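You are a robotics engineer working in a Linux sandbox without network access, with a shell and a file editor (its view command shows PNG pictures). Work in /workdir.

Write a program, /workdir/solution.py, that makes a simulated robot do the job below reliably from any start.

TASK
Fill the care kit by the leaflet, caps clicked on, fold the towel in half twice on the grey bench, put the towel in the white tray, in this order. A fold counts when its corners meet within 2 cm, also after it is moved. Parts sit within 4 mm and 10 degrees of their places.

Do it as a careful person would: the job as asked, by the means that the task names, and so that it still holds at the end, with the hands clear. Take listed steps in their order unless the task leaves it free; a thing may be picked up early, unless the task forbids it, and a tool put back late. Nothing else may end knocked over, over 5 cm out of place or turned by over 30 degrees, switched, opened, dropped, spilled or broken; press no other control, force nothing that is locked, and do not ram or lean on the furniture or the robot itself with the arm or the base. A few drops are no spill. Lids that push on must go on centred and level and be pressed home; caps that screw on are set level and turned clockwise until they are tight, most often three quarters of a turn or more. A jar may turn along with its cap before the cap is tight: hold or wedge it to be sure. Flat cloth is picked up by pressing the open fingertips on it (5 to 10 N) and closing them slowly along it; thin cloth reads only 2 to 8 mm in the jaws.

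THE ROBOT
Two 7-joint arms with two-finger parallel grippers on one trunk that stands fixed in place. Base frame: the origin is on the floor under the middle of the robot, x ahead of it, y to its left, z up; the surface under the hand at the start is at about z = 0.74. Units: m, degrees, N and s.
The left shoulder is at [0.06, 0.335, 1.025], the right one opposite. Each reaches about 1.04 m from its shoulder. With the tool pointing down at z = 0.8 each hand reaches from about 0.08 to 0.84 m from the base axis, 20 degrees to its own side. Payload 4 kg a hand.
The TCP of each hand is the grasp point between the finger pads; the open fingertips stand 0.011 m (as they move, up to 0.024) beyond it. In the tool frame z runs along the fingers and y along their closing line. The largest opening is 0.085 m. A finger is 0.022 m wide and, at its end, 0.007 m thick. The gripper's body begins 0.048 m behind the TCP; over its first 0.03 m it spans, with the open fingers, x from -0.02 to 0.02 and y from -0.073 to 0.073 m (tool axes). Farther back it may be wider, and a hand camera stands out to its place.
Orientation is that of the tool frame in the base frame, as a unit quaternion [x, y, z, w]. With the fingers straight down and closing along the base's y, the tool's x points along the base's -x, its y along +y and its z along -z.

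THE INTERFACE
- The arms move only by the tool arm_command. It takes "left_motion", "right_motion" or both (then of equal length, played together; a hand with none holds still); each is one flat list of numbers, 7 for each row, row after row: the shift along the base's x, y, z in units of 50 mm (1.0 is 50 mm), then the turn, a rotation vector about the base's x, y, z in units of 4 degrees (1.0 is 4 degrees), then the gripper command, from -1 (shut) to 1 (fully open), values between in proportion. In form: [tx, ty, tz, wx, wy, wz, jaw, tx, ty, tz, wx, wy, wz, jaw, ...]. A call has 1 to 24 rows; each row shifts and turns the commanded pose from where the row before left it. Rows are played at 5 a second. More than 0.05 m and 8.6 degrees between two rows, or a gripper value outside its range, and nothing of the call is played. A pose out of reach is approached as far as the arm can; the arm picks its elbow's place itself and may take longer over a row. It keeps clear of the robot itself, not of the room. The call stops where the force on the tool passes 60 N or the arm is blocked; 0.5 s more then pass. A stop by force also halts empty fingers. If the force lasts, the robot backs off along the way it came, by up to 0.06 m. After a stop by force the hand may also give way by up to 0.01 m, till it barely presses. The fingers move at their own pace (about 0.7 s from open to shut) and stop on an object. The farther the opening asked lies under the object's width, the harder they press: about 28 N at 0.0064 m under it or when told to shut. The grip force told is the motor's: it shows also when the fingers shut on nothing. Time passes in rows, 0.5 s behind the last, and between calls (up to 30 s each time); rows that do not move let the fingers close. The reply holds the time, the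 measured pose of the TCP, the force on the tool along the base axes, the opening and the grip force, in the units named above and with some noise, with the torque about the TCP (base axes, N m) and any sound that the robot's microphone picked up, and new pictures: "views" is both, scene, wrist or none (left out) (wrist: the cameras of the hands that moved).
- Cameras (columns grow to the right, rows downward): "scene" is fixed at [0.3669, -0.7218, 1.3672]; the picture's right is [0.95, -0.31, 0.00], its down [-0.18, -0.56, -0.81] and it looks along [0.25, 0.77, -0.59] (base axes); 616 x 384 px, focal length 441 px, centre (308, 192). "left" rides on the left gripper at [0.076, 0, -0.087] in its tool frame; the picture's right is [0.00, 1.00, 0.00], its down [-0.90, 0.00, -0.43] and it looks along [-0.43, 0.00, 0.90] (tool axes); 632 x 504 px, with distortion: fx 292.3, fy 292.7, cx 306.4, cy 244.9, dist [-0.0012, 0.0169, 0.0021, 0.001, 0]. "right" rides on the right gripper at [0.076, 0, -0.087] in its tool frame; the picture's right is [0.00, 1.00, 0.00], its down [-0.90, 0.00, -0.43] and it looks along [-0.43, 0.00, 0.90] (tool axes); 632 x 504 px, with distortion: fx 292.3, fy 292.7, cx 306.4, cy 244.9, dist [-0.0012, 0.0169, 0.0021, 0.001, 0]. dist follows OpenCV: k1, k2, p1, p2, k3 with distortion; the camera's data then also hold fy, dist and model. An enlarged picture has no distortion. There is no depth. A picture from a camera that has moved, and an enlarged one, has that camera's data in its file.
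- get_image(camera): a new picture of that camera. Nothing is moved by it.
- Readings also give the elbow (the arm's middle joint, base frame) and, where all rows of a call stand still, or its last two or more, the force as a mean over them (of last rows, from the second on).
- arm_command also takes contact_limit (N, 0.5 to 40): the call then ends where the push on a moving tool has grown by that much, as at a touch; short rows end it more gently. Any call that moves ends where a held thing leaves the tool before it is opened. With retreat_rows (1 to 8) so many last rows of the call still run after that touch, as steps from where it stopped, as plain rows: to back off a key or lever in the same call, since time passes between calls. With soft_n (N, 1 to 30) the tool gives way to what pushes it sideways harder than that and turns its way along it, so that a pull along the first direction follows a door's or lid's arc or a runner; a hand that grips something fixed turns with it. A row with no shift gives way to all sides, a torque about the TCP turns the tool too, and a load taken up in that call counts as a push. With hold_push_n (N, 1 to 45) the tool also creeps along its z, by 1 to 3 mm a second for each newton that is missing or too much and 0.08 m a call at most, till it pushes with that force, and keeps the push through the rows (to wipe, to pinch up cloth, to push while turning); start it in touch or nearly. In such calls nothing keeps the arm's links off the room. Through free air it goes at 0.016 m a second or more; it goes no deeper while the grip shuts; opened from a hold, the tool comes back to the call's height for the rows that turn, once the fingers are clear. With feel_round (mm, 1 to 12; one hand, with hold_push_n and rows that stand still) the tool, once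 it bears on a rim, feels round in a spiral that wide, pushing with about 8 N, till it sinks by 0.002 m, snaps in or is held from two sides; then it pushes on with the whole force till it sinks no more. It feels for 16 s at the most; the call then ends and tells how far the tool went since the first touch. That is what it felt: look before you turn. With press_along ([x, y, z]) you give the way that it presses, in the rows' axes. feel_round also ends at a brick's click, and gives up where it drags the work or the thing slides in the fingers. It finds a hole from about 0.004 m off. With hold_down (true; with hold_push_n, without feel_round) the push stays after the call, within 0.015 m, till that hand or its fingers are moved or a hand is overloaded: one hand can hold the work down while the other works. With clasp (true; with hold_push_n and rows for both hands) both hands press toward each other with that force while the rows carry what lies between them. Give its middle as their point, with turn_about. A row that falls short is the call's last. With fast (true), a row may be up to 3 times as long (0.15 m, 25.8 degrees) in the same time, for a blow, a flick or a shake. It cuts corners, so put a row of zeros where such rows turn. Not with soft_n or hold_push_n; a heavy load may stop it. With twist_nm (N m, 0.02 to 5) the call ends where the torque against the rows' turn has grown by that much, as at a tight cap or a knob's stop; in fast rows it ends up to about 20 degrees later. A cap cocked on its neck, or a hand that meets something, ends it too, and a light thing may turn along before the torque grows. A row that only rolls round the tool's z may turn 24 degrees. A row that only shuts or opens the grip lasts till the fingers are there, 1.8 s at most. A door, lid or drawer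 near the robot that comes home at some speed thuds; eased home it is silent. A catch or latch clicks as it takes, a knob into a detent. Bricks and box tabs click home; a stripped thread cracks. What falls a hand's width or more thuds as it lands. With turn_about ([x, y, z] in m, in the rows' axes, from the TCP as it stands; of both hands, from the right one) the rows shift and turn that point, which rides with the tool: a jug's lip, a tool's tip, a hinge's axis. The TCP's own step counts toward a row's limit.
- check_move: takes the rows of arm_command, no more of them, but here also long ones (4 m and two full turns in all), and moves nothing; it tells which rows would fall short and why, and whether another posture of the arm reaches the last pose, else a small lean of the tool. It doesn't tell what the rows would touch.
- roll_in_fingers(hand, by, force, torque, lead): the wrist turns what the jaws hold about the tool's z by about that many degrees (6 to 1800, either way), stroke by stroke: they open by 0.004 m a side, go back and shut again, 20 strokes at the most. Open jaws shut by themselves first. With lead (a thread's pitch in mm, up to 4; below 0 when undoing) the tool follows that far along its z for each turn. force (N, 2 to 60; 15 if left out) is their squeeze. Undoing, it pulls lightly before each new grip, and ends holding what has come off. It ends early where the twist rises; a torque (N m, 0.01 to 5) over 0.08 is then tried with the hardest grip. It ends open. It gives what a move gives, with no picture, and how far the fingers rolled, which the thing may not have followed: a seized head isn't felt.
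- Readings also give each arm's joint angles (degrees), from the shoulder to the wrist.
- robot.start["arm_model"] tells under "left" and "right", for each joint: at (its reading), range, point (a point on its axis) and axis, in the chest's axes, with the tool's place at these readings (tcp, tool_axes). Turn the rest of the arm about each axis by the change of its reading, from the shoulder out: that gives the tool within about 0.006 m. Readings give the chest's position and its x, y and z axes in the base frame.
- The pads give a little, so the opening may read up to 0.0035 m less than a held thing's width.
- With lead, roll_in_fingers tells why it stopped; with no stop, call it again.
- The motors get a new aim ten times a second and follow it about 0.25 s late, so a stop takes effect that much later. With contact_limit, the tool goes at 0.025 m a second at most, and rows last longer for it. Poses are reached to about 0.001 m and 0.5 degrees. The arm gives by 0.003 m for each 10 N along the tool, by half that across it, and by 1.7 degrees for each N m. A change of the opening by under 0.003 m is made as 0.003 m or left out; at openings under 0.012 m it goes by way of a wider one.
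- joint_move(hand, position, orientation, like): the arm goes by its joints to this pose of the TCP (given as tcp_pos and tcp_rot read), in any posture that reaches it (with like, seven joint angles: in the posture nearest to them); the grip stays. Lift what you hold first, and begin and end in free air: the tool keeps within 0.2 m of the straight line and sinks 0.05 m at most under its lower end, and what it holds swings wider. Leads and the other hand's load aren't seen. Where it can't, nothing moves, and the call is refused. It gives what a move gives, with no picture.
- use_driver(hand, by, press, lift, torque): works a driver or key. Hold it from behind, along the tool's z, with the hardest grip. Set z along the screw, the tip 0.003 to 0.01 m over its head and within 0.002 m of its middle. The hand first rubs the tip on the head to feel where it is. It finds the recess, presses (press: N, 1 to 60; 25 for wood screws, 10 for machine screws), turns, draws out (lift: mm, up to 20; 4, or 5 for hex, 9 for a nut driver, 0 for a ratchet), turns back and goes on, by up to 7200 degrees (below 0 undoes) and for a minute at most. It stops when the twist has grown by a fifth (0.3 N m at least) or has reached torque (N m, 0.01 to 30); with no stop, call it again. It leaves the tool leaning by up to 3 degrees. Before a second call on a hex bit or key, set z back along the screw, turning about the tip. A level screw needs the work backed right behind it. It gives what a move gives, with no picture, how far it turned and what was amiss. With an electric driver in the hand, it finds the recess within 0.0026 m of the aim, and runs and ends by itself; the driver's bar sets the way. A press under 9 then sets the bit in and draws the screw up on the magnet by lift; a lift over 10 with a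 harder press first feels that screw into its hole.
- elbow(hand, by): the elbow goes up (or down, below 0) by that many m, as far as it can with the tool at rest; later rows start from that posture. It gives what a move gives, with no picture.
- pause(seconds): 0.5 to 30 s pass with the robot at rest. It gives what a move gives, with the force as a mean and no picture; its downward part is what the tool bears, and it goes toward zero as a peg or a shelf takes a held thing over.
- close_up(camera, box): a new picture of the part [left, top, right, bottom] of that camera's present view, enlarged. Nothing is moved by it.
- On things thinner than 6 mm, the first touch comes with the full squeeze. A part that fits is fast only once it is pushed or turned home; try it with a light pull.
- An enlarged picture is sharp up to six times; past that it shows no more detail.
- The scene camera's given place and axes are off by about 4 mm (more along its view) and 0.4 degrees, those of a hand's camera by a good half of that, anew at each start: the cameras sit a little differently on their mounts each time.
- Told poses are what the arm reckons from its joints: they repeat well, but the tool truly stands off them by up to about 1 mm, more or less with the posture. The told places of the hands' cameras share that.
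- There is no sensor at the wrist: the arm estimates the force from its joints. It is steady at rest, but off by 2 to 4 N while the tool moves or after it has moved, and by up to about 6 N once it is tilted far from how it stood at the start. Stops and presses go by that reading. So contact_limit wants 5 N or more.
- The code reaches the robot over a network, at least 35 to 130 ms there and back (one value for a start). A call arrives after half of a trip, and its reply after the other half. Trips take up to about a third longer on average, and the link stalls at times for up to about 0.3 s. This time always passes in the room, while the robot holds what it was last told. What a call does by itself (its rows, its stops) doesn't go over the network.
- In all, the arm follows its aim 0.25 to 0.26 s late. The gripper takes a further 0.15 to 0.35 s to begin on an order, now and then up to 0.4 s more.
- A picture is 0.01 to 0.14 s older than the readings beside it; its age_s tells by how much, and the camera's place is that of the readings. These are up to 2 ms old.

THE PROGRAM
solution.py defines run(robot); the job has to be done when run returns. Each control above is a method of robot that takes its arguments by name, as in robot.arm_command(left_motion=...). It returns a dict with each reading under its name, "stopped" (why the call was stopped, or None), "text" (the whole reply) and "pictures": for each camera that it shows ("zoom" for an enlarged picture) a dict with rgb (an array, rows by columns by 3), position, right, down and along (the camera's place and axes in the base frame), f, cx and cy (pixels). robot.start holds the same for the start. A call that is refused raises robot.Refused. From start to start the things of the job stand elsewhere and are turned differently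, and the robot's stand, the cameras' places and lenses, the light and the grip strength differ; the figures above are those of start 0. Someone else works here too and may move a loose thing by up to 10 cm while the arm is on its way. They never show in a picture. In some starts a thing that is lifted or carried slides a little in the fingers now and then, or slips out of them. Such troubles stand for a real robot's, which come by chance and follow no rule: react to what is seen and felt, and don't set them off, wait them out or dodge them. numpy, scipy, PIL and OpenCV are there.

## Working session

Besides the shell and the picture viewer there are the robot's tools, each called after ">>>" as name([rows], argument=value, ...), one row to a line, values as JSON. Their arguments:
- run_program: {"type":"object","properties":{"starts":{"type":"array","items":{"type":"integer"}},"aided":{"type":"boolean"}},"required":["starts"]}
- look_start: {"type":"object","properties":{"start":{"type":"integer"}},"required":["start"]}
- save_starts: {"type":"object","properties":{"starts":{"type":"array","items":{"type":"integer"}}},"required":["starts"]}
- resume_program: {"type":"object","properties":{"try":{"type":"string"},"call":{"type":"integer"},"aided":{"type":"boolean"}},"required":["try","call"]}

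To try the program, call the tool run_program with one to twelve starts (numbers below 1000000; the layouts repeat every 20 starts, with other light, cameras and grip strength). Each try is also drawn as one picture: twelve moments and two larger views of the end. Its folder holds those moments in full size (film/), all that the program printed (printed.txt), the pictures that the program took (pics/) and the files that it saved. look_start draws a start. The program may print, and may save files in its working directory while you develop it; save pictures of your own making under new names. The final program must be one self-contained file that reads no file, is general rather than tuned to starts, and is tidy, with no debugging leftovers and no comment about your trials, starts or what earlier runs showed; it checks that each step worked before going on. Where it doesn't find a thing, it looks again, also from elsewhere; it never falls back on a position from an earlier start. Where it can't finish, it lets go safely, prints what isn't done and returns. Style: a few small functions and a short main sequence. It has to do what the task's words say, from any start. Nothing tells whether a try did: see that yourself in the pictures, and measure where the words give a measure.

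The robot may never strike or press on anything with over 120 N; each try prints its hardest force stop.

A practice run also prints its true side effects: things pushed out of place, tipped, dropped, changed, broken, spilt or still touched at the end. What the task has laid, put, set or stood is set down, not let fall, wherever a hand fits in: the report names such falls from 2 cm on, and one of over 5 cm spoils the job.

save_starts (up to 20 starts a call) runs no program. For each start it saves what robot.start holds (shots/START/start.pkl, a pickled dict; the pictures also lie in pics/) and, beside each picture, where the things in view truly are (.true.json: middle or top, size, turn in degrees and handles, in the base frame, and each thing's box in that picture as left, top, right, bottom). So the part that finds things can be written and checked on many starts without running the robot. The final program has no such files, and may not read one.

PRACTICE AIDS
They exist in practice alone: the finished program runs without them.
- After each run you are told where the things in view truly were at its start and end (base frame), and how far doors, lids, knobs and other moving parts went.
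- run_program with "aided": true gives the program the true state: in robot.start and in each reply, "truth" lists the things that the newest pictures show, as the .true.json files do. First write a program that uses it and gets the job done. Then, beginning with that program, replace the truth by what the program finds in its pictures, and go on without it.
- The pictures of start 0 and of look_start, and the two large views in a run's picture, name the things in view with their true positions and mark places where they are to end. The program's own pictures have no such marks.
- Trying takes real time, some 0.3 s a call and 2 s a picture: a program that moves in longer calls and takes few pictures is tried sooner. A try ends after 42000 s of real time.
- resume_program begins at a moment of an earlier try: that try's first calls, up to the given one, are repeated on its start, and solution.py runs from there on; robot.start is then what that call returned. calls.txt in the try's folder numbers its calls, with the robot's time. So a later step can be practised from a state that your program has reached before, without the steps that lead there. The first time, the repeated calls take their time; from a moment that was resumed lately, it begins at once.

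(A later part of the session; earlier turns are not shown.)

```bash
cd /workdir; sed -n 1,310p src/d_fold.py
```

```text
class Pinches:
    """Both hands upright on a line of the towel. The line's angle is the bearing from the right hand to the left."""
    length = TOWEL_SIDE - BITE

    def __init__(self, centre, angle, span, end_centre):
        self.span, self.turn, self.room = span, {}, 0.155
        for hand in HANDS:
            ends = [(a, easy_yaw(hand, self.point(hand, c, a))) for c, a in ((centre, angle), (end_centre, 90))]
            twist = {turn: max(abs(a + turn - easy) for a, easy in ends) for turn in range(-360, 541, 180)}
            outward = [turn for turn in twist if (turn % 360 == 180) == (hand == "left") and twist[turn] < 140]
            turn = min(outward or twist, key=twist.get)
            self.turn[hand] = min([turn + skew for skew in (0, 15, -15, 30, -30, 45, -45)], key=lambda t: max(
                18, np.linalg.norm(level_pose(hand, self.point(hand, centre, angle), 0.0, angle + t, BITE)[4:6])))
            self.room = self.room if outward else 0.22

    def point(self, hand, centre, angle):
        return centre + SIDE[hand] * self.span / 2 * heading(angle)

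    def poses(self, centre, angle, up, opening=0.0, tilt=(0.0, 0.0)):
        """The hands lean apart as they need room."""
        apart = np.clip((self.room - self.span) * 160, 0, 18)
        return {h: level_pose(h, self.point(h, centre, angle), up, angle + turn, opening,
                              tilt - SIDE[h] * apart * heading(angle + turn) * np.sign(heading(turn)[0]))
                for h, turn in self.turn.items()}

    def hanging(self, x, y, up):
        return self.poses(np.array([x, y - 0.4 * max(0.26 - self.span, 0.0)]), 90, up, tilt=X * np.clip((x - 0.26) * 200, -20, 0))


class Faces:
    """Both hands on the corners of an edge, which they hold from the sides by its faces."""
    length = TOWEL_SIDE - AHEAD
    span = TOWEL_SIDE - 2 * DEPTH - 0.012

    def poses(self, centre, angle, up, turned):
        """The hands roll, so that the towel leaves them ahead (turned 0), downward (1) or backward (2)."""
        tilt = TILT + np.interp(turned, [0.0, 1.0, 1.5], [0, 10, -5])
        return {h: easy_face_pose(h, centre + SIDE[h] * self.span / 2 * heading(angle), up, angle - 90, tilt, 80 * turned, 8 * turned)
                for h in HANDS}

    def hanging(self, x, y, up):
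        return self.poses(np.array([x, y]), 90, up, 1.0)

    def flat(self, centre):
        return self.poses(centre + 0.118 * X, 90, 0.018, 1.4)


def drawn_back(p, way, rise, upright):
    """The leant hand with its fingertips drawn back level and raised, and leant less by upright degrees."""
    new = np.r_[p[:4], p[4:6] - upright * unit(p[4:6]), p[6]]
    return changed(new, fingertip(p) + at_height(-way * unit(p[4:6]), rise) - fingertip(new))


def laying_way(centre, angle, upright=0.0):
    """Poses of the right hand, which holds the folded towel by its corners, from over a place till it lies there.
    They allow for the little that it turns and lags behind."""
    centre, angle = from_frame(np.r_[centre, angle], [0.005, -0.007]), angle - 3
    diagonal = heading(angle + 45)
    end = Corner("right", centre - 0.1 * diagonal, angle).point(*STACK_GRIP)
    return [easy_face_pose("right", end + 0.158 * along * diagonal, 0.017 + 0.147 * rise, angle + 45 * turned,
                           48 - 3 * turned - upright * (0.3 + 0.7 * turned), 90 * turned) for along, rise, turned in LAY]


class Towel:
    def __init__(self, arms):
        self.arms = arms
        self.front = self.left = self.spot = None
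        self.creased_near = self.missed = False

    # ------------------------------------------------------------ looking

    def view(self, target, distance, yaw, lean=9.0, off_axis=16.5, outward=None, **others):
        """The left hand's picture of a place on the bench."""
        p = within_reach("left", view_pose("left", at_height(target, BENCH_Z), distance, yaw, lean, off_axis), outward)
        self.arms.move({"left": p, **others}, step=0.05, rest=1, views="wrist")
        return self.arms.seen("left")

    def survey_bench(self):
        """Measure the bench's front and left edges, and the left camera's mounting."""
        for target, yaw in (((0.42, 0.28), 270), ((0.35, 0.25), 180), ((0.45, 0.1), 270), ((0.45, 0.45), 270)):
            pictures = [self.view(target, 0.52, yaw)]
            guess = find_bench(pictures[0])
            if guess is None:
                continue
            pictures += [self.view(guess[:2] + place, 0.26, yaw, 0, 20, X)
                         for place, yaw in (((0.14, -0.05), 270), ((0.07, -0.1), 180), ((0.14, -0.06), 90))]
            corner, mount, share = fit_edges(bench_edges, [dict(p, rgb=p["rgb"][..., 2:].repeat(3, axis=2)) for p in pictures],
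                                             guess, np.zeros(6), 0.012)
            print("bench", corner.round(4).tolist(), (mount * 1000).round(1), round(share, 2))
            if share > 0.6:
                self.arms.mount["left"] = mount
                self.front, self.left = from_frame(corner, [0.0, -0.15])[0], from_frame(corner, [0.12, 0.0])[1]
                self.spot = np.array([np.clip(0.36, self.front + 0.035, self.front + 0.085) + TOWEL_SIDE / 2, self.left - 0.17])
                return
        raise Failed("the bench's edges were not found")

    def park(self, y):
        """The right hand's waiting pose. A twisted arm is brought there at once, from far enough back to swing clear of the leaflet."""
        arms, p = self.arms, pose([0.48, y, BENCH_Z + 0.28], 205)
        if arms.twisted("right"):
            here = arms.pose["right"]
            back = changed(here, [min(0.4 - here[0], 0.0), -0.04, 0.0], z=max(here[2], BENCH_Z + 0.23), opening=OPEN)
            arms.go("right", within_reach("right", back), step=0.05)
            arms.untwist("right", p)
        return p

    def on_bench(self, places):
        return (places[..., 0] > self.front + 0.003) & (places[..., 1] < self.left - 0.003)

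    def shape(self, picture, centre, half):
        """Outline and area of the towel round a place. Beyond the bench's edges, the floor is of a warm colour too."""
        plan = Plan(centre, half, 0.001, BENCH_Z + 0.003)
        return outline(plan, plan.draw(picture, warmth(picture)) > np.where(self.on_bench(plan.points), 0.45, 0.85))

    def shape_below(self, place, distance=0.24):
        """The towel's outline and area round a place, seen from straight above."""
        yaw = 90 if self.arms.pose["left"][3] < 150 else 270
        points, area = self.shape(self.view(place, distance, yaw, 0, 20, X), place, 0.17)
        self.note("find")
        if area < 0.002:
            raise Spoilt("the towel is not where it should be")
        return points, area

    def look(self, centre, room=0.0):
        """Outline and area of the towel, seen from above."""
        yaw = min((180, 270), key=lambda y: abs(y - self.arms.pose["left"][3]))
        picture = self.view(centre, 0.45, yaw, right=self.park(min(centre[1] - 0.38, -0.25) - room))
        self.arms.untwist("right")
        return self.shape(picture, centre, 0.35)

    def locate(self):
        """The towel's outline and area from right above it. It is looked for where it is laid out, then round about."""
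        for place in self.spot + [(0.0, -0.02), (0.0, -0.25), (0.2, 0.0), (-0.15, 0.0)]:
            points, area = self.look(place)
            if area > 0.004:
                middle = points.mean(axis=0)
                return self.look(middle) if np.linalg.norm(middle - place) > 0.08 else (points, area)
        raise Failed("the towel was not found on the bench")

    def find(self, corner, reach):
        """The corner as it is seen from straight above."""
        tip = tip_near(self.shape_below(corner.point(0.02, 0.02))[0], corner.place, heading(corner.angle - SIDE[corner.hand] * 45), reach)
        if tip is None:
            raise Spoilt("a corner is not where it should be")
        return Corner(corner.hand, tip.place, wrap(bearing(tip.inward) + SIDE[corner.hand] * 45))

    # ------------------------------------------------------------ handling cloth

    def sweep(self, poses, opening, sides):
        """Work the fingers slowly to an opening while one fingertip of each hand keeps its place."""
        paths, steps = {}, int(max(abs(opening - p[6]) for p in poses.values()) / 0.007) + 1
        for h, p in poses.items():
            gaps = p[6] + np.clip(np.arange(-1, steps + 2) / steps, 0, 1) * (opening - p[6])
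            sway = 0.0006 * rotation(p).apply([1.0, 0.0, 0.0])
            paths[h] = [changed(opened(p, gaps[k], sides[h]), sway * (k % 2), opening=gaps[k + 1]) for k in range(steps + 2)]
        if self.arms.play(paths):
            self.arms.move({h: path[-1] for h, path in paths.items()}, rest=2)

    def press(self, poses, force):
        """Set the fingertips down. Returns the poses in which they press with that force."""
        arms = self.arms
        arms.move({h: changed(p, 0.025 * UP) for h, p in poses.items()}, step=0.025, rest=2)
        free = {h: arms.force(h)[2] for h in poses}
        poses = {h: changed(p, -(0.001 + 0.0003 * force) * UP) for h, p in poses.items()}
        arms.move({h: changed(p, 0.012 * UP) for h, p in poses.items()}, poses, step=0.02, rest=2)
        return {h: changed(p, np.clip((arms.force(h)[2] - free[h] - force) * 0.0003, -0.003, 0.006) * UP) for h, p in poses.items()}

    def glide(self, *goals, speed=0.02, rest=0, **options):
        """Move through the goals with a gentle start and stop, so that the towel does not swing."""
        hands = list(goals[0])
        nodes = np.array([[self.arms.pose[h] for h in hands]] + [[goal[h] for h in hands] for goal in goals])
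        spans = np.abs(np.diff(nodes, axis=0))
        cost = np.maximum(np.linalg.norm(spans[..., :3], axis=-1) / speed,
                          (spans[..., 3] + np.linalg.norm(spans[..., 4:6], axis=-1)) / 8).max(axis=1)
        run = np.r_[0, np.cumsum(cost + 1e-6)]
        pace = np.r_[np.convolve(np.ones(int(np.ceil(run[-1]))), np.ones(4) / 4), np.zeros(rest)]
        reached = np.cumsum(pace) / pace.sum() * run[-1]
        return self.arms.play({h: [np.array([np.interp(r, run, column) for column in nodes[:, k].T]) for r in reached]
                               for k, h in enumerate(hands)}, **options)

    def gripping(self, hand):
        return self.arms.pose[hand][6] == 0.0 and self.arms.width(hand) > 0.0005

    def feels(self, hand, layers):
        """Whether what the fingers hold is as thick as so many layers."""
        return THICKNESS[layers][0] < self.arms.width(hand) < THICKNESS[layers][1]

    def carry(self, *goals, **options):
        """Glide with the towel in every hand that moves."""
        why = self.glide(*goals, **options)
        if why or not all(map(self.gripping, goals[0])):
            raise Spoilt(why or "the towel is not in the fingers")

    def let_go(self, hands, opening):
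        """Open the fingers, draw them back and go up."""
        arms = self.arms
        arms.move({h: changed(arms.pose[h], opening=opening) for h in hands}, rest=1)
        back = {h: within_reach(h, changed(arms.pose[h], -0.05 * rotation(arms.pose[h]).apply(UP))) for h in hands}
        arms.move(back, {h: within_reach(h, changed(p, 0.05 * UP)) for h, p in back.items()}, step=0.025)

    def withdraw(self, uppers, way=0.035, rise=0.003, upright=0.0):
        """Lift the upper fingers, which are on these sides, and draw the lower ones out from under the towel."""
        arms = self.arms
        self.sweep({h: arms.pose[h] for h in uppers}, 0.018, {h: -side for h, side in uppers.items()})
        back = {h: within_reach(h, drawn_back(arms.pose[h], way, rise, upright)) for h in uppers}
        arms.move(back, step=0.012)
        arms.move({h: within_reach(h, changed(p, 0.08 * UP)) for h, p in back.items()}, rest=1)
        self.note("off")

    def put_down(self):
        """Let go of the towel, in the middle of the free part of the bench if the hands hold it up, and go up."""
        arms = self.arms
        shut = [h for h in HANDS if arms.pose[h][6] == 0.0]
        ends = [fingertip(arms.pose[h]) for h in shut if self.gripping(h)]
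        if any(end[2] > BENCH_Z + 0.04 for end in ends):
            middle = np.mean(ends, axis=0)
            shift = at_height(self.spot - middle[:2], 0.0)
            self.glide(*[{h: within_reach(h, changed(arms.pose[h], step)) for h in shut} for step in (
                0.04 * UP, shift - 0.06 * np.r_[X, 0.0] + 0.04 * UP, shift + np.r_[0.06 * X, BENCH_Z + 0.05 - middle[2]])], speed=0.03)
        if shut:
            self.let_go(shut, 0.05)

    def push(self, stops, force):
        """Set the left hand's open fingertips on the towel and take it through the stops, each a dict of poses by hand."""
        arms, start = self.arms, stops[0]["left"]
        arms.go("left", changed(start, 0.1 * UP), step=0.05)
        arms.untwist("left")
        sunk = self.press({"left": start}, force)["left"][:3] - start[:3]
        self.glide(*[dict(stop, left=changed(stop["left"], sunk)) for stop in stops], speed=0.015)
        arms.go("left", changed(stops[-1]["left"], 0.02 * UP), changed(stops[-1]["left"], 0.08 * UP), step=0.03)
        self.note("slid")

    def at_edge(self, x, out, up, opening, tilt=FLAT):
        """The left hand, held nearly flat, with the end of its lower pad so far out from the bench's left edge."""
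        return face_pose("left", np.array([x, self.left + out]), up, 0.0, opening, tilt)

    def take_left(self, place, grip):
        """Wedge the left hand's lower finger under what droops over the left edge beside a corner's place, and shut.
        If what it gets is too thick or too thin, it lets go again. Returns whether it holds."""
        arms, x = self.arms, place[0] + grip.ahead
        clear, wedge = [[self.at_edge(x, out, up, 0.078, tilt) for out, up, tilt in way]
                        for way in (CLEAR_OF_EDGE, WEDGE if place[1] > self.left + 0.022 else SHORT_WEDGE)]
        arms.go("left", *clear, step=0.04)
        arms.go("left", *wedge, step=0.012, rest=1)
        self.note("under")
        self.sweep({"left": arms.pose["left"]}, 0.0, {"left": -1.0})
        arms.go("left", arms.pose["left"], rest=1)
        self.note("gripped")
        if self.feels("left", grip.layers):
            return True
        self.sweep({"left": arms.pose["left"]}, 0.03, {"left": -1.0})
        arms.go("left", changed(arms.pose["left"], 0.02 * np.r_[Y, 0.0]), *clear[::-1], step=0.025)
        return False

    def pulls(self, corner, grip, follow=None):
        """Pull a corner out over the bench's left edge and yield its place, for each try at a grip. A right hand that holds
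        the towel follows by the pose that follow gives. The folded towel is measured by its inner side, for it slides
        off if it is pulled too far."""
        farthest = SHOULDER["left"][0] + np.sqrt(0.634 ** 2 - (self.left + 0.05) ** 2) - grip.ahead
        ahead, square = min(max(corner.place[0], 0.31, self.front + 0.05), farthest), grip is SQUARE
        for out in grip.overhangs:
            end = Corner("left", np.array([ahead, self.left + out]), grip.angle)
            stops = [{"left": pad_pose(c, grip.layers)} for c in (corner, end)]
            if follow:
                stops[0]["right"], stops[1]["right"] = self.arms.pose["right"], follow(end)
            self.push(stops, 6.0)
            points = self.shape_below(end.point(0.02, 0.075 if square else 0.035), 0.3 if square else 0.24)[0]
            x = (points[np.abs(points[:, 1] - self.left + 0.012) < 0.012, 0] - (out + 0.024) * heading(grip.angle)[1]).min(initial=ahead)
            beside = points[np.abs(points[:, 0] - x - 0.035) < 0.035, 1]
            y = beside.min(initial=9.0) + TOWEL_SIDE / 2 + 0.011 if square else beside.max(initial=-9.0)
            print("   edge", round(x - end.place[0], 3), "overhang", round(y - self.left, 3), round(beside.max(initial=-9.0) - self.left, 3))
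            if abs(y - self.left) > 0.08 or abs(x - ahead) > 0.05:
                break
            corner = Corner("left", np.array([x, y + 0.004]), grip.angle)
            if (-0.016 if square else 0.003 - out) < y - end.place[1] < 0.013:
                yield np.array([x, end.place[1]])
                corner.place[1] = corner.place[1] if square else end.place[1]
        raise Spoilt("the left hand did not get the towel's edge")

    def hanging_tip(self, views, place):
        """The corner that hangs free near a place, as the right hand sees it from these views, or None."""
        arms, pictures, pixels = self.arms, [], []
        for view in views:
            arms.go("right", view, step=0.025, rest=2, views="wrist")
            self.note("flank")
            wide = arms.seen("right")
            pictures.append(arms.close_up("right", wide, place, 0.07))
            mask = warmth(pictures[-1], bench_colour(wide)) > np.where(self.on_bench(sight_ends(pictures[-1])), 0.61, 0.85)
            pixels.append(lowest_point(pictures[-1], mask, place, 0.062))
        if any(pixel is None for pixel in pixels):
            return None
        tip, miss = triangulate(pictures, pixels, place)
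        print("   flank", ((tip - place) * 1000).round().tolist(), round(miss * 1000, 1))
        self.note("tip", tip)
        return tip if miss < 0.004 and np.linalg.norm(tip - place) < 0.055 and tip[2] > BENCH_Z + 0.01 else None

    def take_right(self, corner):
        """The left hand pinches the right side edge up, and the right hand shuts on the corner that then hangs free.
        Its far finger keeps short of the cloth beyond the pinch. If that fails, the edge is set down again;
        the next try leaves a flap of another length."""
        arms, yaw = self.arms, 270 + corner.angle
        flap = FLAPS["missed" if self.missed else "creased" if self.creased_near else "clean"]
        pinch = touch_pose(corner.point(flap + BITE / 2, 0.028), PLY, yaw, (0.0, 0.0), BITE)
        lifted = touch_pose(corner.point(flap - 0.005, 0.028), 0.06 + flap / 2, yaw, -35 * heading(corner.angle + 90), 0.0)

        def round_tip(tip, *shifts):
            def poses(back):
                p = face_pose("right", tip, 0.0, corner.angle, 0.0, 55, np.interp(tip[2] - lifted[2], [-0.04, -0.015], [-65, -10]), back)
```

```bash
cd /workdir; sed -n 310,600p src/d_fold.py
```

```text
                p = face_pose("right", tip, 0.0, corner.angle, 0.0, 55, np.interp(tip[2] - lifted[2], [-0.04, -0.015], [-65, -10]), back)
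                return [changed(p, tip + rotation(p).apply(np.add([AHEAD, 0.0, DEPTH], shift)) - fingertip(p), opening=0.07) for shift in shifts]
            return eased("right", poses)

        low = at_height(corner.point(flap - 0.04, -0.017), BENCH_Z + 0.035)
        wait, = round_tip(low, (0.03, 0.0, -0.13))
        arms.move({"left": changed(pinch, 0.08 * UP), "right": wait}, step=0.05)
        self.sweep(self.press({"left": pinch}, PRESS), 0.0, {"left": -1.0})
        pinched = arms.pose["left"]
        self.carry({"left": lifted})
        for aside in (0.0, 0.016, -0.016):
            tip = self.hanging_tip(round_tip(low, *[(-0.015, aside + y, -0.09) for y in (0.027, -0.027)]), low + [-0.005, -0.003, 0.033])
            if tip is None:
                continue
            narrower = np.clip((tip - fingertip(lifted)) @ rotation(wait).apply([0.0, 1.0, 0.0]) + 0.005, 0.0, 0.02)
            before, grip = [changed(p, opening=p[6] - narrower) for p in round_tip(tip, *[(0.0, -narrower / 2, z) for z in (-0.05, 0.0)])]
            arms.go("right", before, grip, step=0.015, rest=1, contact_limit=15)
            arms.go("right", changed(grip, opening=0.0), rest=1)
            self.note("rightgrip")
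            if self.feels("right", 1):
                self.missed = False
                self.let_go(["left"], 0.04)
                return self.carry({"right": easy_face_pose("right", corner.point(AHEAD - 0.01, DEPTH + 0.01), 0.022, corner.angle)})
            arms.go("right", grip, before, step=0.025)
        self.missed = not self.missed
        arms.go("right", wait, step=0.025)
        self.carry({"left": changed(pinched, 0.012 * UP)})
        raise Spoilt("the right hand did not get the corner")

    # ------------------------------------------------------------ spreading

    def raised(self, hold, centre, angle):
        """The way up from two pinches to where the towel hangs free."""
        top = np.array([self.front + 0.08, self.spot[1]])
        return [hold.poses(centre + share * (top - centre), angle + share * (90 - angle), up)
                for share, up in ((0.3, 0.16), (0.65, 0.26))] + [hold.hanging(*top, hold.length + 0.047)]

    def approach(self, hold, centre, angle):
        """The way to just above two pinches."""
        poses = hold.poses(centre, angle, 0.1, BITE)
        return {h: within_reach(h, changed(p, at_height(0.03 * SIDE[h] * heading(angle), 0.08))) for h, p in poses.items()}, poses

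    def choose_grip(self, options, skip):
        """The best pair of tips that the hands can take and lay out, after skipping so many."""
        usable = []
        for worth, grip in options[:12]:
            centre, angle, span, _ = grip.line()
            hold = Pinches(centre, angle, span, self.spot)
            ok = self.arms.reaches(*self.approach(hold, centre, angle), hold.poses(centre, angle, 0.0, BITE), *self.raised(hold, centre, angle))
            print("option", round(worth, 2), (centre * 1000).round().tolist(), round(angle), round(span, 3), hold.turn, ok)
            usable += [(grip, hold)] * ok
            if len(usable) > skip:
                break
        if not usable:
            raise Failed("the towel shows no edge that the hands can take")
        return usable[-1]

    def comb(self, hold, flat=False):
        """Pull the hanging towel taut between the hands, and draw it onto the bench over the front edge, if flat then all of it."""
        arms, y, top = self.arms, self.spot[1], hold.length + 0.047
        self.note("lifted")
        before = hold.span - np.linalg.norm(fingertip(arms.pose["left"]) - fingertip(arms.pose["right"]))
        hold.span += 0.12
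        arms.move(hold.hanging(self.front + 0.08, y, top), step=0.005, contact_limit=5)
        hold.span = before + np.linalg.norm(fingertip(arms.pose["left"]) - fingertip(arms.pose["right"])) - 0.005
        print("span", round(hold.span, 3))
        self.carry(hold.hanging(self.front + 0.06, y, top))
        end = hold.flat(self.spot) if flat else hold.hanging(self.spot[0] - TOWEL_SIDE / 2 + hold.length - 0.015, y, 0.055)
        self.carry(*[hold.hanging(self.front + x, y, up) for x, up in ((-0.035, top - 0.02), (-0.035, top - 0.11), (0.12, 0.09))], end, rest=1)
        self.note("drawn")

    def lay_out(self, grip, hold):
        """Pinch the towel up by two tips, comb it and let go. The inner fingers keep their place as they shut."""
        arms = self.arms
        above, near = self.approach(hold, *grip.line()[:2])
        arms.move(above, step=0.05)
        for hand in HANDS:
            arms.untwist(hand)
        arms.move(near, step=0.05, rest=2, views="wrist")
        grip.ends = {h: t.quality > 0.1 and tip_near(self.shape(arms.seen(h), t.place, 0.16)[0], t.place, t.inward, 0.015) or t
                     for h, t in grip.ends.items()}
        centre, angle, hold.span, inward = grip.line()
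        poses = self.press(hold.poses(centre, angle, PLY / 2, BITE, inward * np.degrees(PLY / BITE)), PRESS)
        self.note("pressed")
        self.sweep(poses, 0.0, {h: np.round(rotation(p).apply([0.0, 1.0, 0.0])[:2] @ inward * 0.7) for h, p in poses.items()})
        self.note("shut")
        hold.span -= 0.008
        self.carry(hold.poses(centre + inward * BITE / 2, angle, 0.04), speed=0.02)
        self.carry(*self.raised(hold, centre, angle), speed=0.04)
        self.creased_near = False
        self.comb(hold)
        self.glide(hold.hanging(arms.pose["left"][0] + 0.02, self.spot[1], 0.005), rest=1)
        self.let_go(HANDS, 0.06)

    def spread(self):
        """Lay the towel out till its near corners are clean. Returns them."""
        best, stalled, combed = 0.0, 0, False
        for _ in range(7):
            points, area = self.locate()
            self.note(f"look area {area:.4f}")
            best, stalled = max(best, area), 0 if area > best + 0.003 or area > 0.078 else stalled + 1
            found = [t for t in tips(points) if self.on_bench(t.place)]
            print([((t.place * 1000).round().tolist(), round(t.angle), round(float(t.quality), 2)) for t in found if t.angle < 125])
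            corners = near_corners(points, tips(points))
            if corners and area > 0.052:
                return corners
            try:
                self.lay_out(*self.choose_grip(ranked(points, found, combed), stalled // 2 % 2))
                combed = True
            except Spoilt as trouble:
                print("SPOILT", trouble)
                self.put_down()
                combed = False
        raise Failed("the towel could not be spread out")

    # ------------------------------------------------------------ folding

    def take_edge(self, left, right):
        """Take the near corners by their faces, the right one first, and lift the towel."""
        arms, hold = self.arms, Faces()
        self.take_right(self.find(right, 0.03))
        self.note("right off")
        grip = CREASED if self.creased_near else CLEAN
        for place in self.pulls(self.find(left, 0.1), grip, lambda end: easy_face_pose("right", end.point(AHEAD, 0.262), 0.022, 0.0)):
            if self.take_left(place, grip):
                break
        self.note("left off")
        ends = [fingertip(arms.pose[h])[:2] for h in HANDS]
        centre, angle, top = np.mean(ends, axis=0), bearing(ends[0] - ends[1]), np.array([self.front + 0.08, self.spot[1]])
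        self.carry({h: changed(arms.pose[h], 0.015 * UP) for h in HANDS}, hold.poses(centre, angle, 0.04, 0.0))
        self.note("held")
        self.carry(*[hold.poses(centre + share * (top - centre), angle + share * (90 - angle), up, turned)
                     for share, up, turned in ((0.3, 0.16, 0.8), (1.0, hold.length + 0.047, 1.0))], speed=0.04)
        return hold

    def draw_out(self):
        """Bring the towel to lie flat with its far edge in the hands. Each pass swaps the near and the far edge, and the
        corners that the heap was pinched by stay creased: they must be in the hands now, so that they end up inside."""
        for _ in range(4):
            hold = self.take_edge(*self.spread())
            self.creased_near = not self.creased_near
            self.comb(hold, flat=self.creased_near)
            if not self.creased_near:
                return hold
            self.withdraw(SIDE)
        raise Spoilt("the towel does not stay flat")

    def first_fold(self, hold):
        """Lay the far edge, which the hands hold, onto the near one. If its corners are not clean, it is laid back.
        The hands stop short by what the corners creep on when they are let go."""
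        arms, radius = self.arms, TOWEL_SIDE / 2 - AHEAD
        near = {h: fingertip(arms.pose[h])[:2] + (0.045 - hold.length) * X + SIDE[h] * 0.02 * Y for h in HANDS}
        uneven = (hold.span + 0.005 + 2 * DEPTH - TOWEL_SIDE) / 2

        def arc(turn):
            left, right = [near[h] + turn / 180 * creep * X for h, creep in zip(HANDS, (0.002, 0.01))]
            along, ahead = unit(left - right), AHEAD + radius * (1 + heading(turn)[0])
            return hold.poses((left + right) / 2 - ahead * across(along) + uneven * along, bearing(along),
                              0.011 + 0.7 * radius * heading(turn)[1], np.interp(turn, [8, 45, 75, 170], [1.5, 1.0, 1.0, 0.0]))

        for turns, reach in (((45, 60, 75, 90, 105), 0.09), ((120, 140), 0.04)):
            self.carry(*map(arc, turns), rest=1, views="wrist")
            self.note("arc")
            seen = {h: outermost(self.shape(arms.seen(h), near[h], 0.16)[0], Corner(h, near[h], 0.0), reach) for h in HANDS}
            near = {h: place for h, (place, _) in seen.items()}
            self.note("near", seen)
        if max(gap for _, gap in seen.values()) > 0.013 or not 0.272 < np.linalg.norm(near["left"] - near["right"]) < 0.31 \
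                or abs(uneven) > 0.008:
            self.carry(*map(arc, (120, 90, 60, 45)), hold.flat(self.spot), speed=0.03, rest=1)
            self.withdraw(SIDE)
            raise Spoilt("the corners are not clean")
        self.carry(arc(155), arc(168), arc(180), speed=0.012, rest=1)
        self.note("landed")
        self.withdraw(SIDE)

    def second_fold(self):
        """Pull the left end over the bench's edge, grip it and peel it over onto the right end. Returns the corners there.
        It goes beyond them by what it creeps back later."""
        points, area = self.look(self.spot - 0.075 * X, 0.3)
        self.note("FOLD1")
        if not neat(points, area, TOWEL_SIDE):
            raise Spoilt("the first fold is askew")
        corners = quad(points)
        angle = bearing(corners[0] - corners[1]) - 90
        for end in self.pulls(Corner("left", self.find(Corner("left", corners[0], angle), 0.03).place, angle), STRIP):
            near = self.find(Corner("right", end - 0.285 * Y, 0.0), 0.05).place
            self.note("stack", near)
            if self.take_left(end, STRIP):
                break
        self.note("left off")
        start, corners = fingertip(self.arms.pose["left"])[:2], Corner("right", near, bearing(end - near) - 90)
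        goal = corners.point(start[0] - end[0] + 0.001, end[1] - start[1] - 0.0065)
        way = [{"left": face_pose("left", start + share * (goal - start), up, share * corners.angle, 0.0, tilt)} for share, up, tilt in PEEL]
        self.carry(*way[:-4])
        self.carry(*way[-4:], speed=0.015, rest=1)
        self.note("over")
        self.withdraw({"left": -1.0})
        return corners

    # ------------------------------------------------------------ stowing

    def check_folded(self, corners):
        """Look whether the towel is a neat square. Returns its corners as they are seen."""
        points, area = self.shape_below(corners.point(0.075, 0.075), 0.3)
        self.note("FOLD2")
        tip = tip_near(points, corners.place, heading(corners.angle + 45), 0.04)
        if not neat(points, area, TOWEL_SIDE / 2) or tip is None:
            raise Spoilt("the second fold is askew")
        return Corner("right", tip.place, (cv2.minAreaRect((points * 1000).astype(np.float32))[2] + 45) % 90 - 45)

    def pick_folded(self, corners):
        """Turn the folded towel's open side out over the left edge, and take it with the left hand. Returns the corners' place."""
        return next(place for place in self.pulls(Corner("left", corners.place, corners.angle + 90), SQUARE) if self.take_left(place, SQUARE))

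    def hand_over(self, place):
        """Lift the folded towel, whose corners lie at a place beside the left hand's fingers, and pass them to the right hand.
        Till that has them, the gripped edge is kept level, or the layers would part; then the corners are turned up.
        The right fingers slide up to the corners nearly shut, which straightens them."""
        arms = self.arms
        self.note("left off")
        start, top = fingertip(arms.pose["left"])[:2], np.array([max(0.4, self.front + 0.12), self.left - 0.22])
        self.carry(*[{"left": face_pose("left", start + share * (top - start), up, 0.0, 0.0, tilt, roll)} for share, up, tilt, roll in LIFT],
                   speed=0.025, rest=2)

        def both(turn, further):
            left, right = [face_pose(h, top, LIFT[-1][1] + turn / 900, 0.0, 0.0, tilt, 90) for h, tilt in zip(HANDS, (LIFT[-1][2] + turn, 88 - turn))]
            tips = fingertip(left) + rotation(left).apply([place[0] - start[0], 0.0, start[1] - place[1]])
            return {"left": left, "right": changed(right, tips + rotation(right).apply([STACK_GRIP[0] + further, 0.0, STACK_GRIP[1]]) - fingertip(right))}

        for further in (0.0, 0.008):
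            grip = both(0, further)["right"]
            before, below = [changed(grip, rotation(grip).apply([0.028, 0.0, z]), opening=0.07) for z in (-0.07, 0.0)]
            arms.go("right", before, step=0.05)
            self.note("offered")
            arms.go("right", below, step=0.02, rest=1)
            arms.go("right", changed(below, opening=0.016), rest=1)
            arms.go("right", changed(grip, opening=0.016), step=0.01, rest=1)
            self.note("combed")
            arms.go("right", grip, rest=1)
            self.note("right off")
            if self.feels("right", 4):
                self.carry(*[both(turn, further) for turn in (11, 22, 33, 43)])
                self.note("both")
                self.let_go(["left"], 0.03)
                arms.go("left", changed(arms.pose["left"], 0.12 * np.r_[Y, 0.0]))
                self.note("passed")
                return
            self.let_go(["right"], 0.07)
        raise Spoilt("the right hand did not get all layers")

    def choose_way(self, tray):
        """The easiest way into the tray's empty part. The right hand keeps off the foam's side, and if it can off the leaflet's."""
        centre = from_frame(tray, POCKET)
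        easy = easy_yaw("right", centre)

        def strain(angle):
            way = laying_way(centre, angle)
            return max(abs(stretch("right", p) - 0.48) for p in way) + max(abs(p[3] - easy) for p in way) / 1500 + 0.15 * max(heading(angle)[1], 0.0)

        for angle in sorted((easy - 157 + wrap(tray[2] + side - easy + 157) for side in (0, 90, -90)), key=strain):
            for upright in (0, 8, 16, 24):
                way = laying_way(centre, angle, upright)
                if self.arms.reaches(*[{"right": p} for p in (*way, drawn_back(way[-1], *OUT_OF_TRAY))]):
                    print("way", round(angle), upright)
                    return [{"right": p} for p in way]
        raise Spoilt("the tray is out of reach")

    def lay_in(self, tray):
        """Lay the towel that hangs in the right hand into the tray."""
        way = self.choose_way(tray)
        self.carry(way[0], speed=0.03, rest=2)
        self.note("overtray")
        self.carry(*way[1:], speed=0.018, rest=1)
        self.note("laid")
        self.withdraw({"right": -1.0}, *OUT_OF_TRAY)

    def check_stowed(self, tray):
        """Look whether the towel lies in the tray's empty part as a neat square."""
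        arms, centre = self.arms, from_frame(tray, POCKET)
        arms.go("right", within_reach("right", changed(arms.pose["right"], z=BENCH_Z + 0.17)))
        view = view_pose("right", at_height(centre, BENCH_Z), 0.3, arms.pose["right"][3], 0, 20)
        arms.go("right", within_reach("right", view), rest=1, views="wrist")
        points, area = self.shape(arms.seen("right"), centre, 0.14)
        self.note("END")
        if not neat(points, area, TOWEL_SIDE / 2) or np.abs(to_frame(tray, points) - POCKET).max() > 0.104:
            raise Failed("the towel does not lie neatly in the tray")
```

```bash
cd /workdir; ls runs/062_start281; tail -60 runs/062_start281/printed.txt; grep -n -i "snap\|click" runs/062_start281/calls.txt | head -20
```

```text
calls.txt
film
film.png
joints.jsonl
log.txt
pics
printed.txt
solution.py
```

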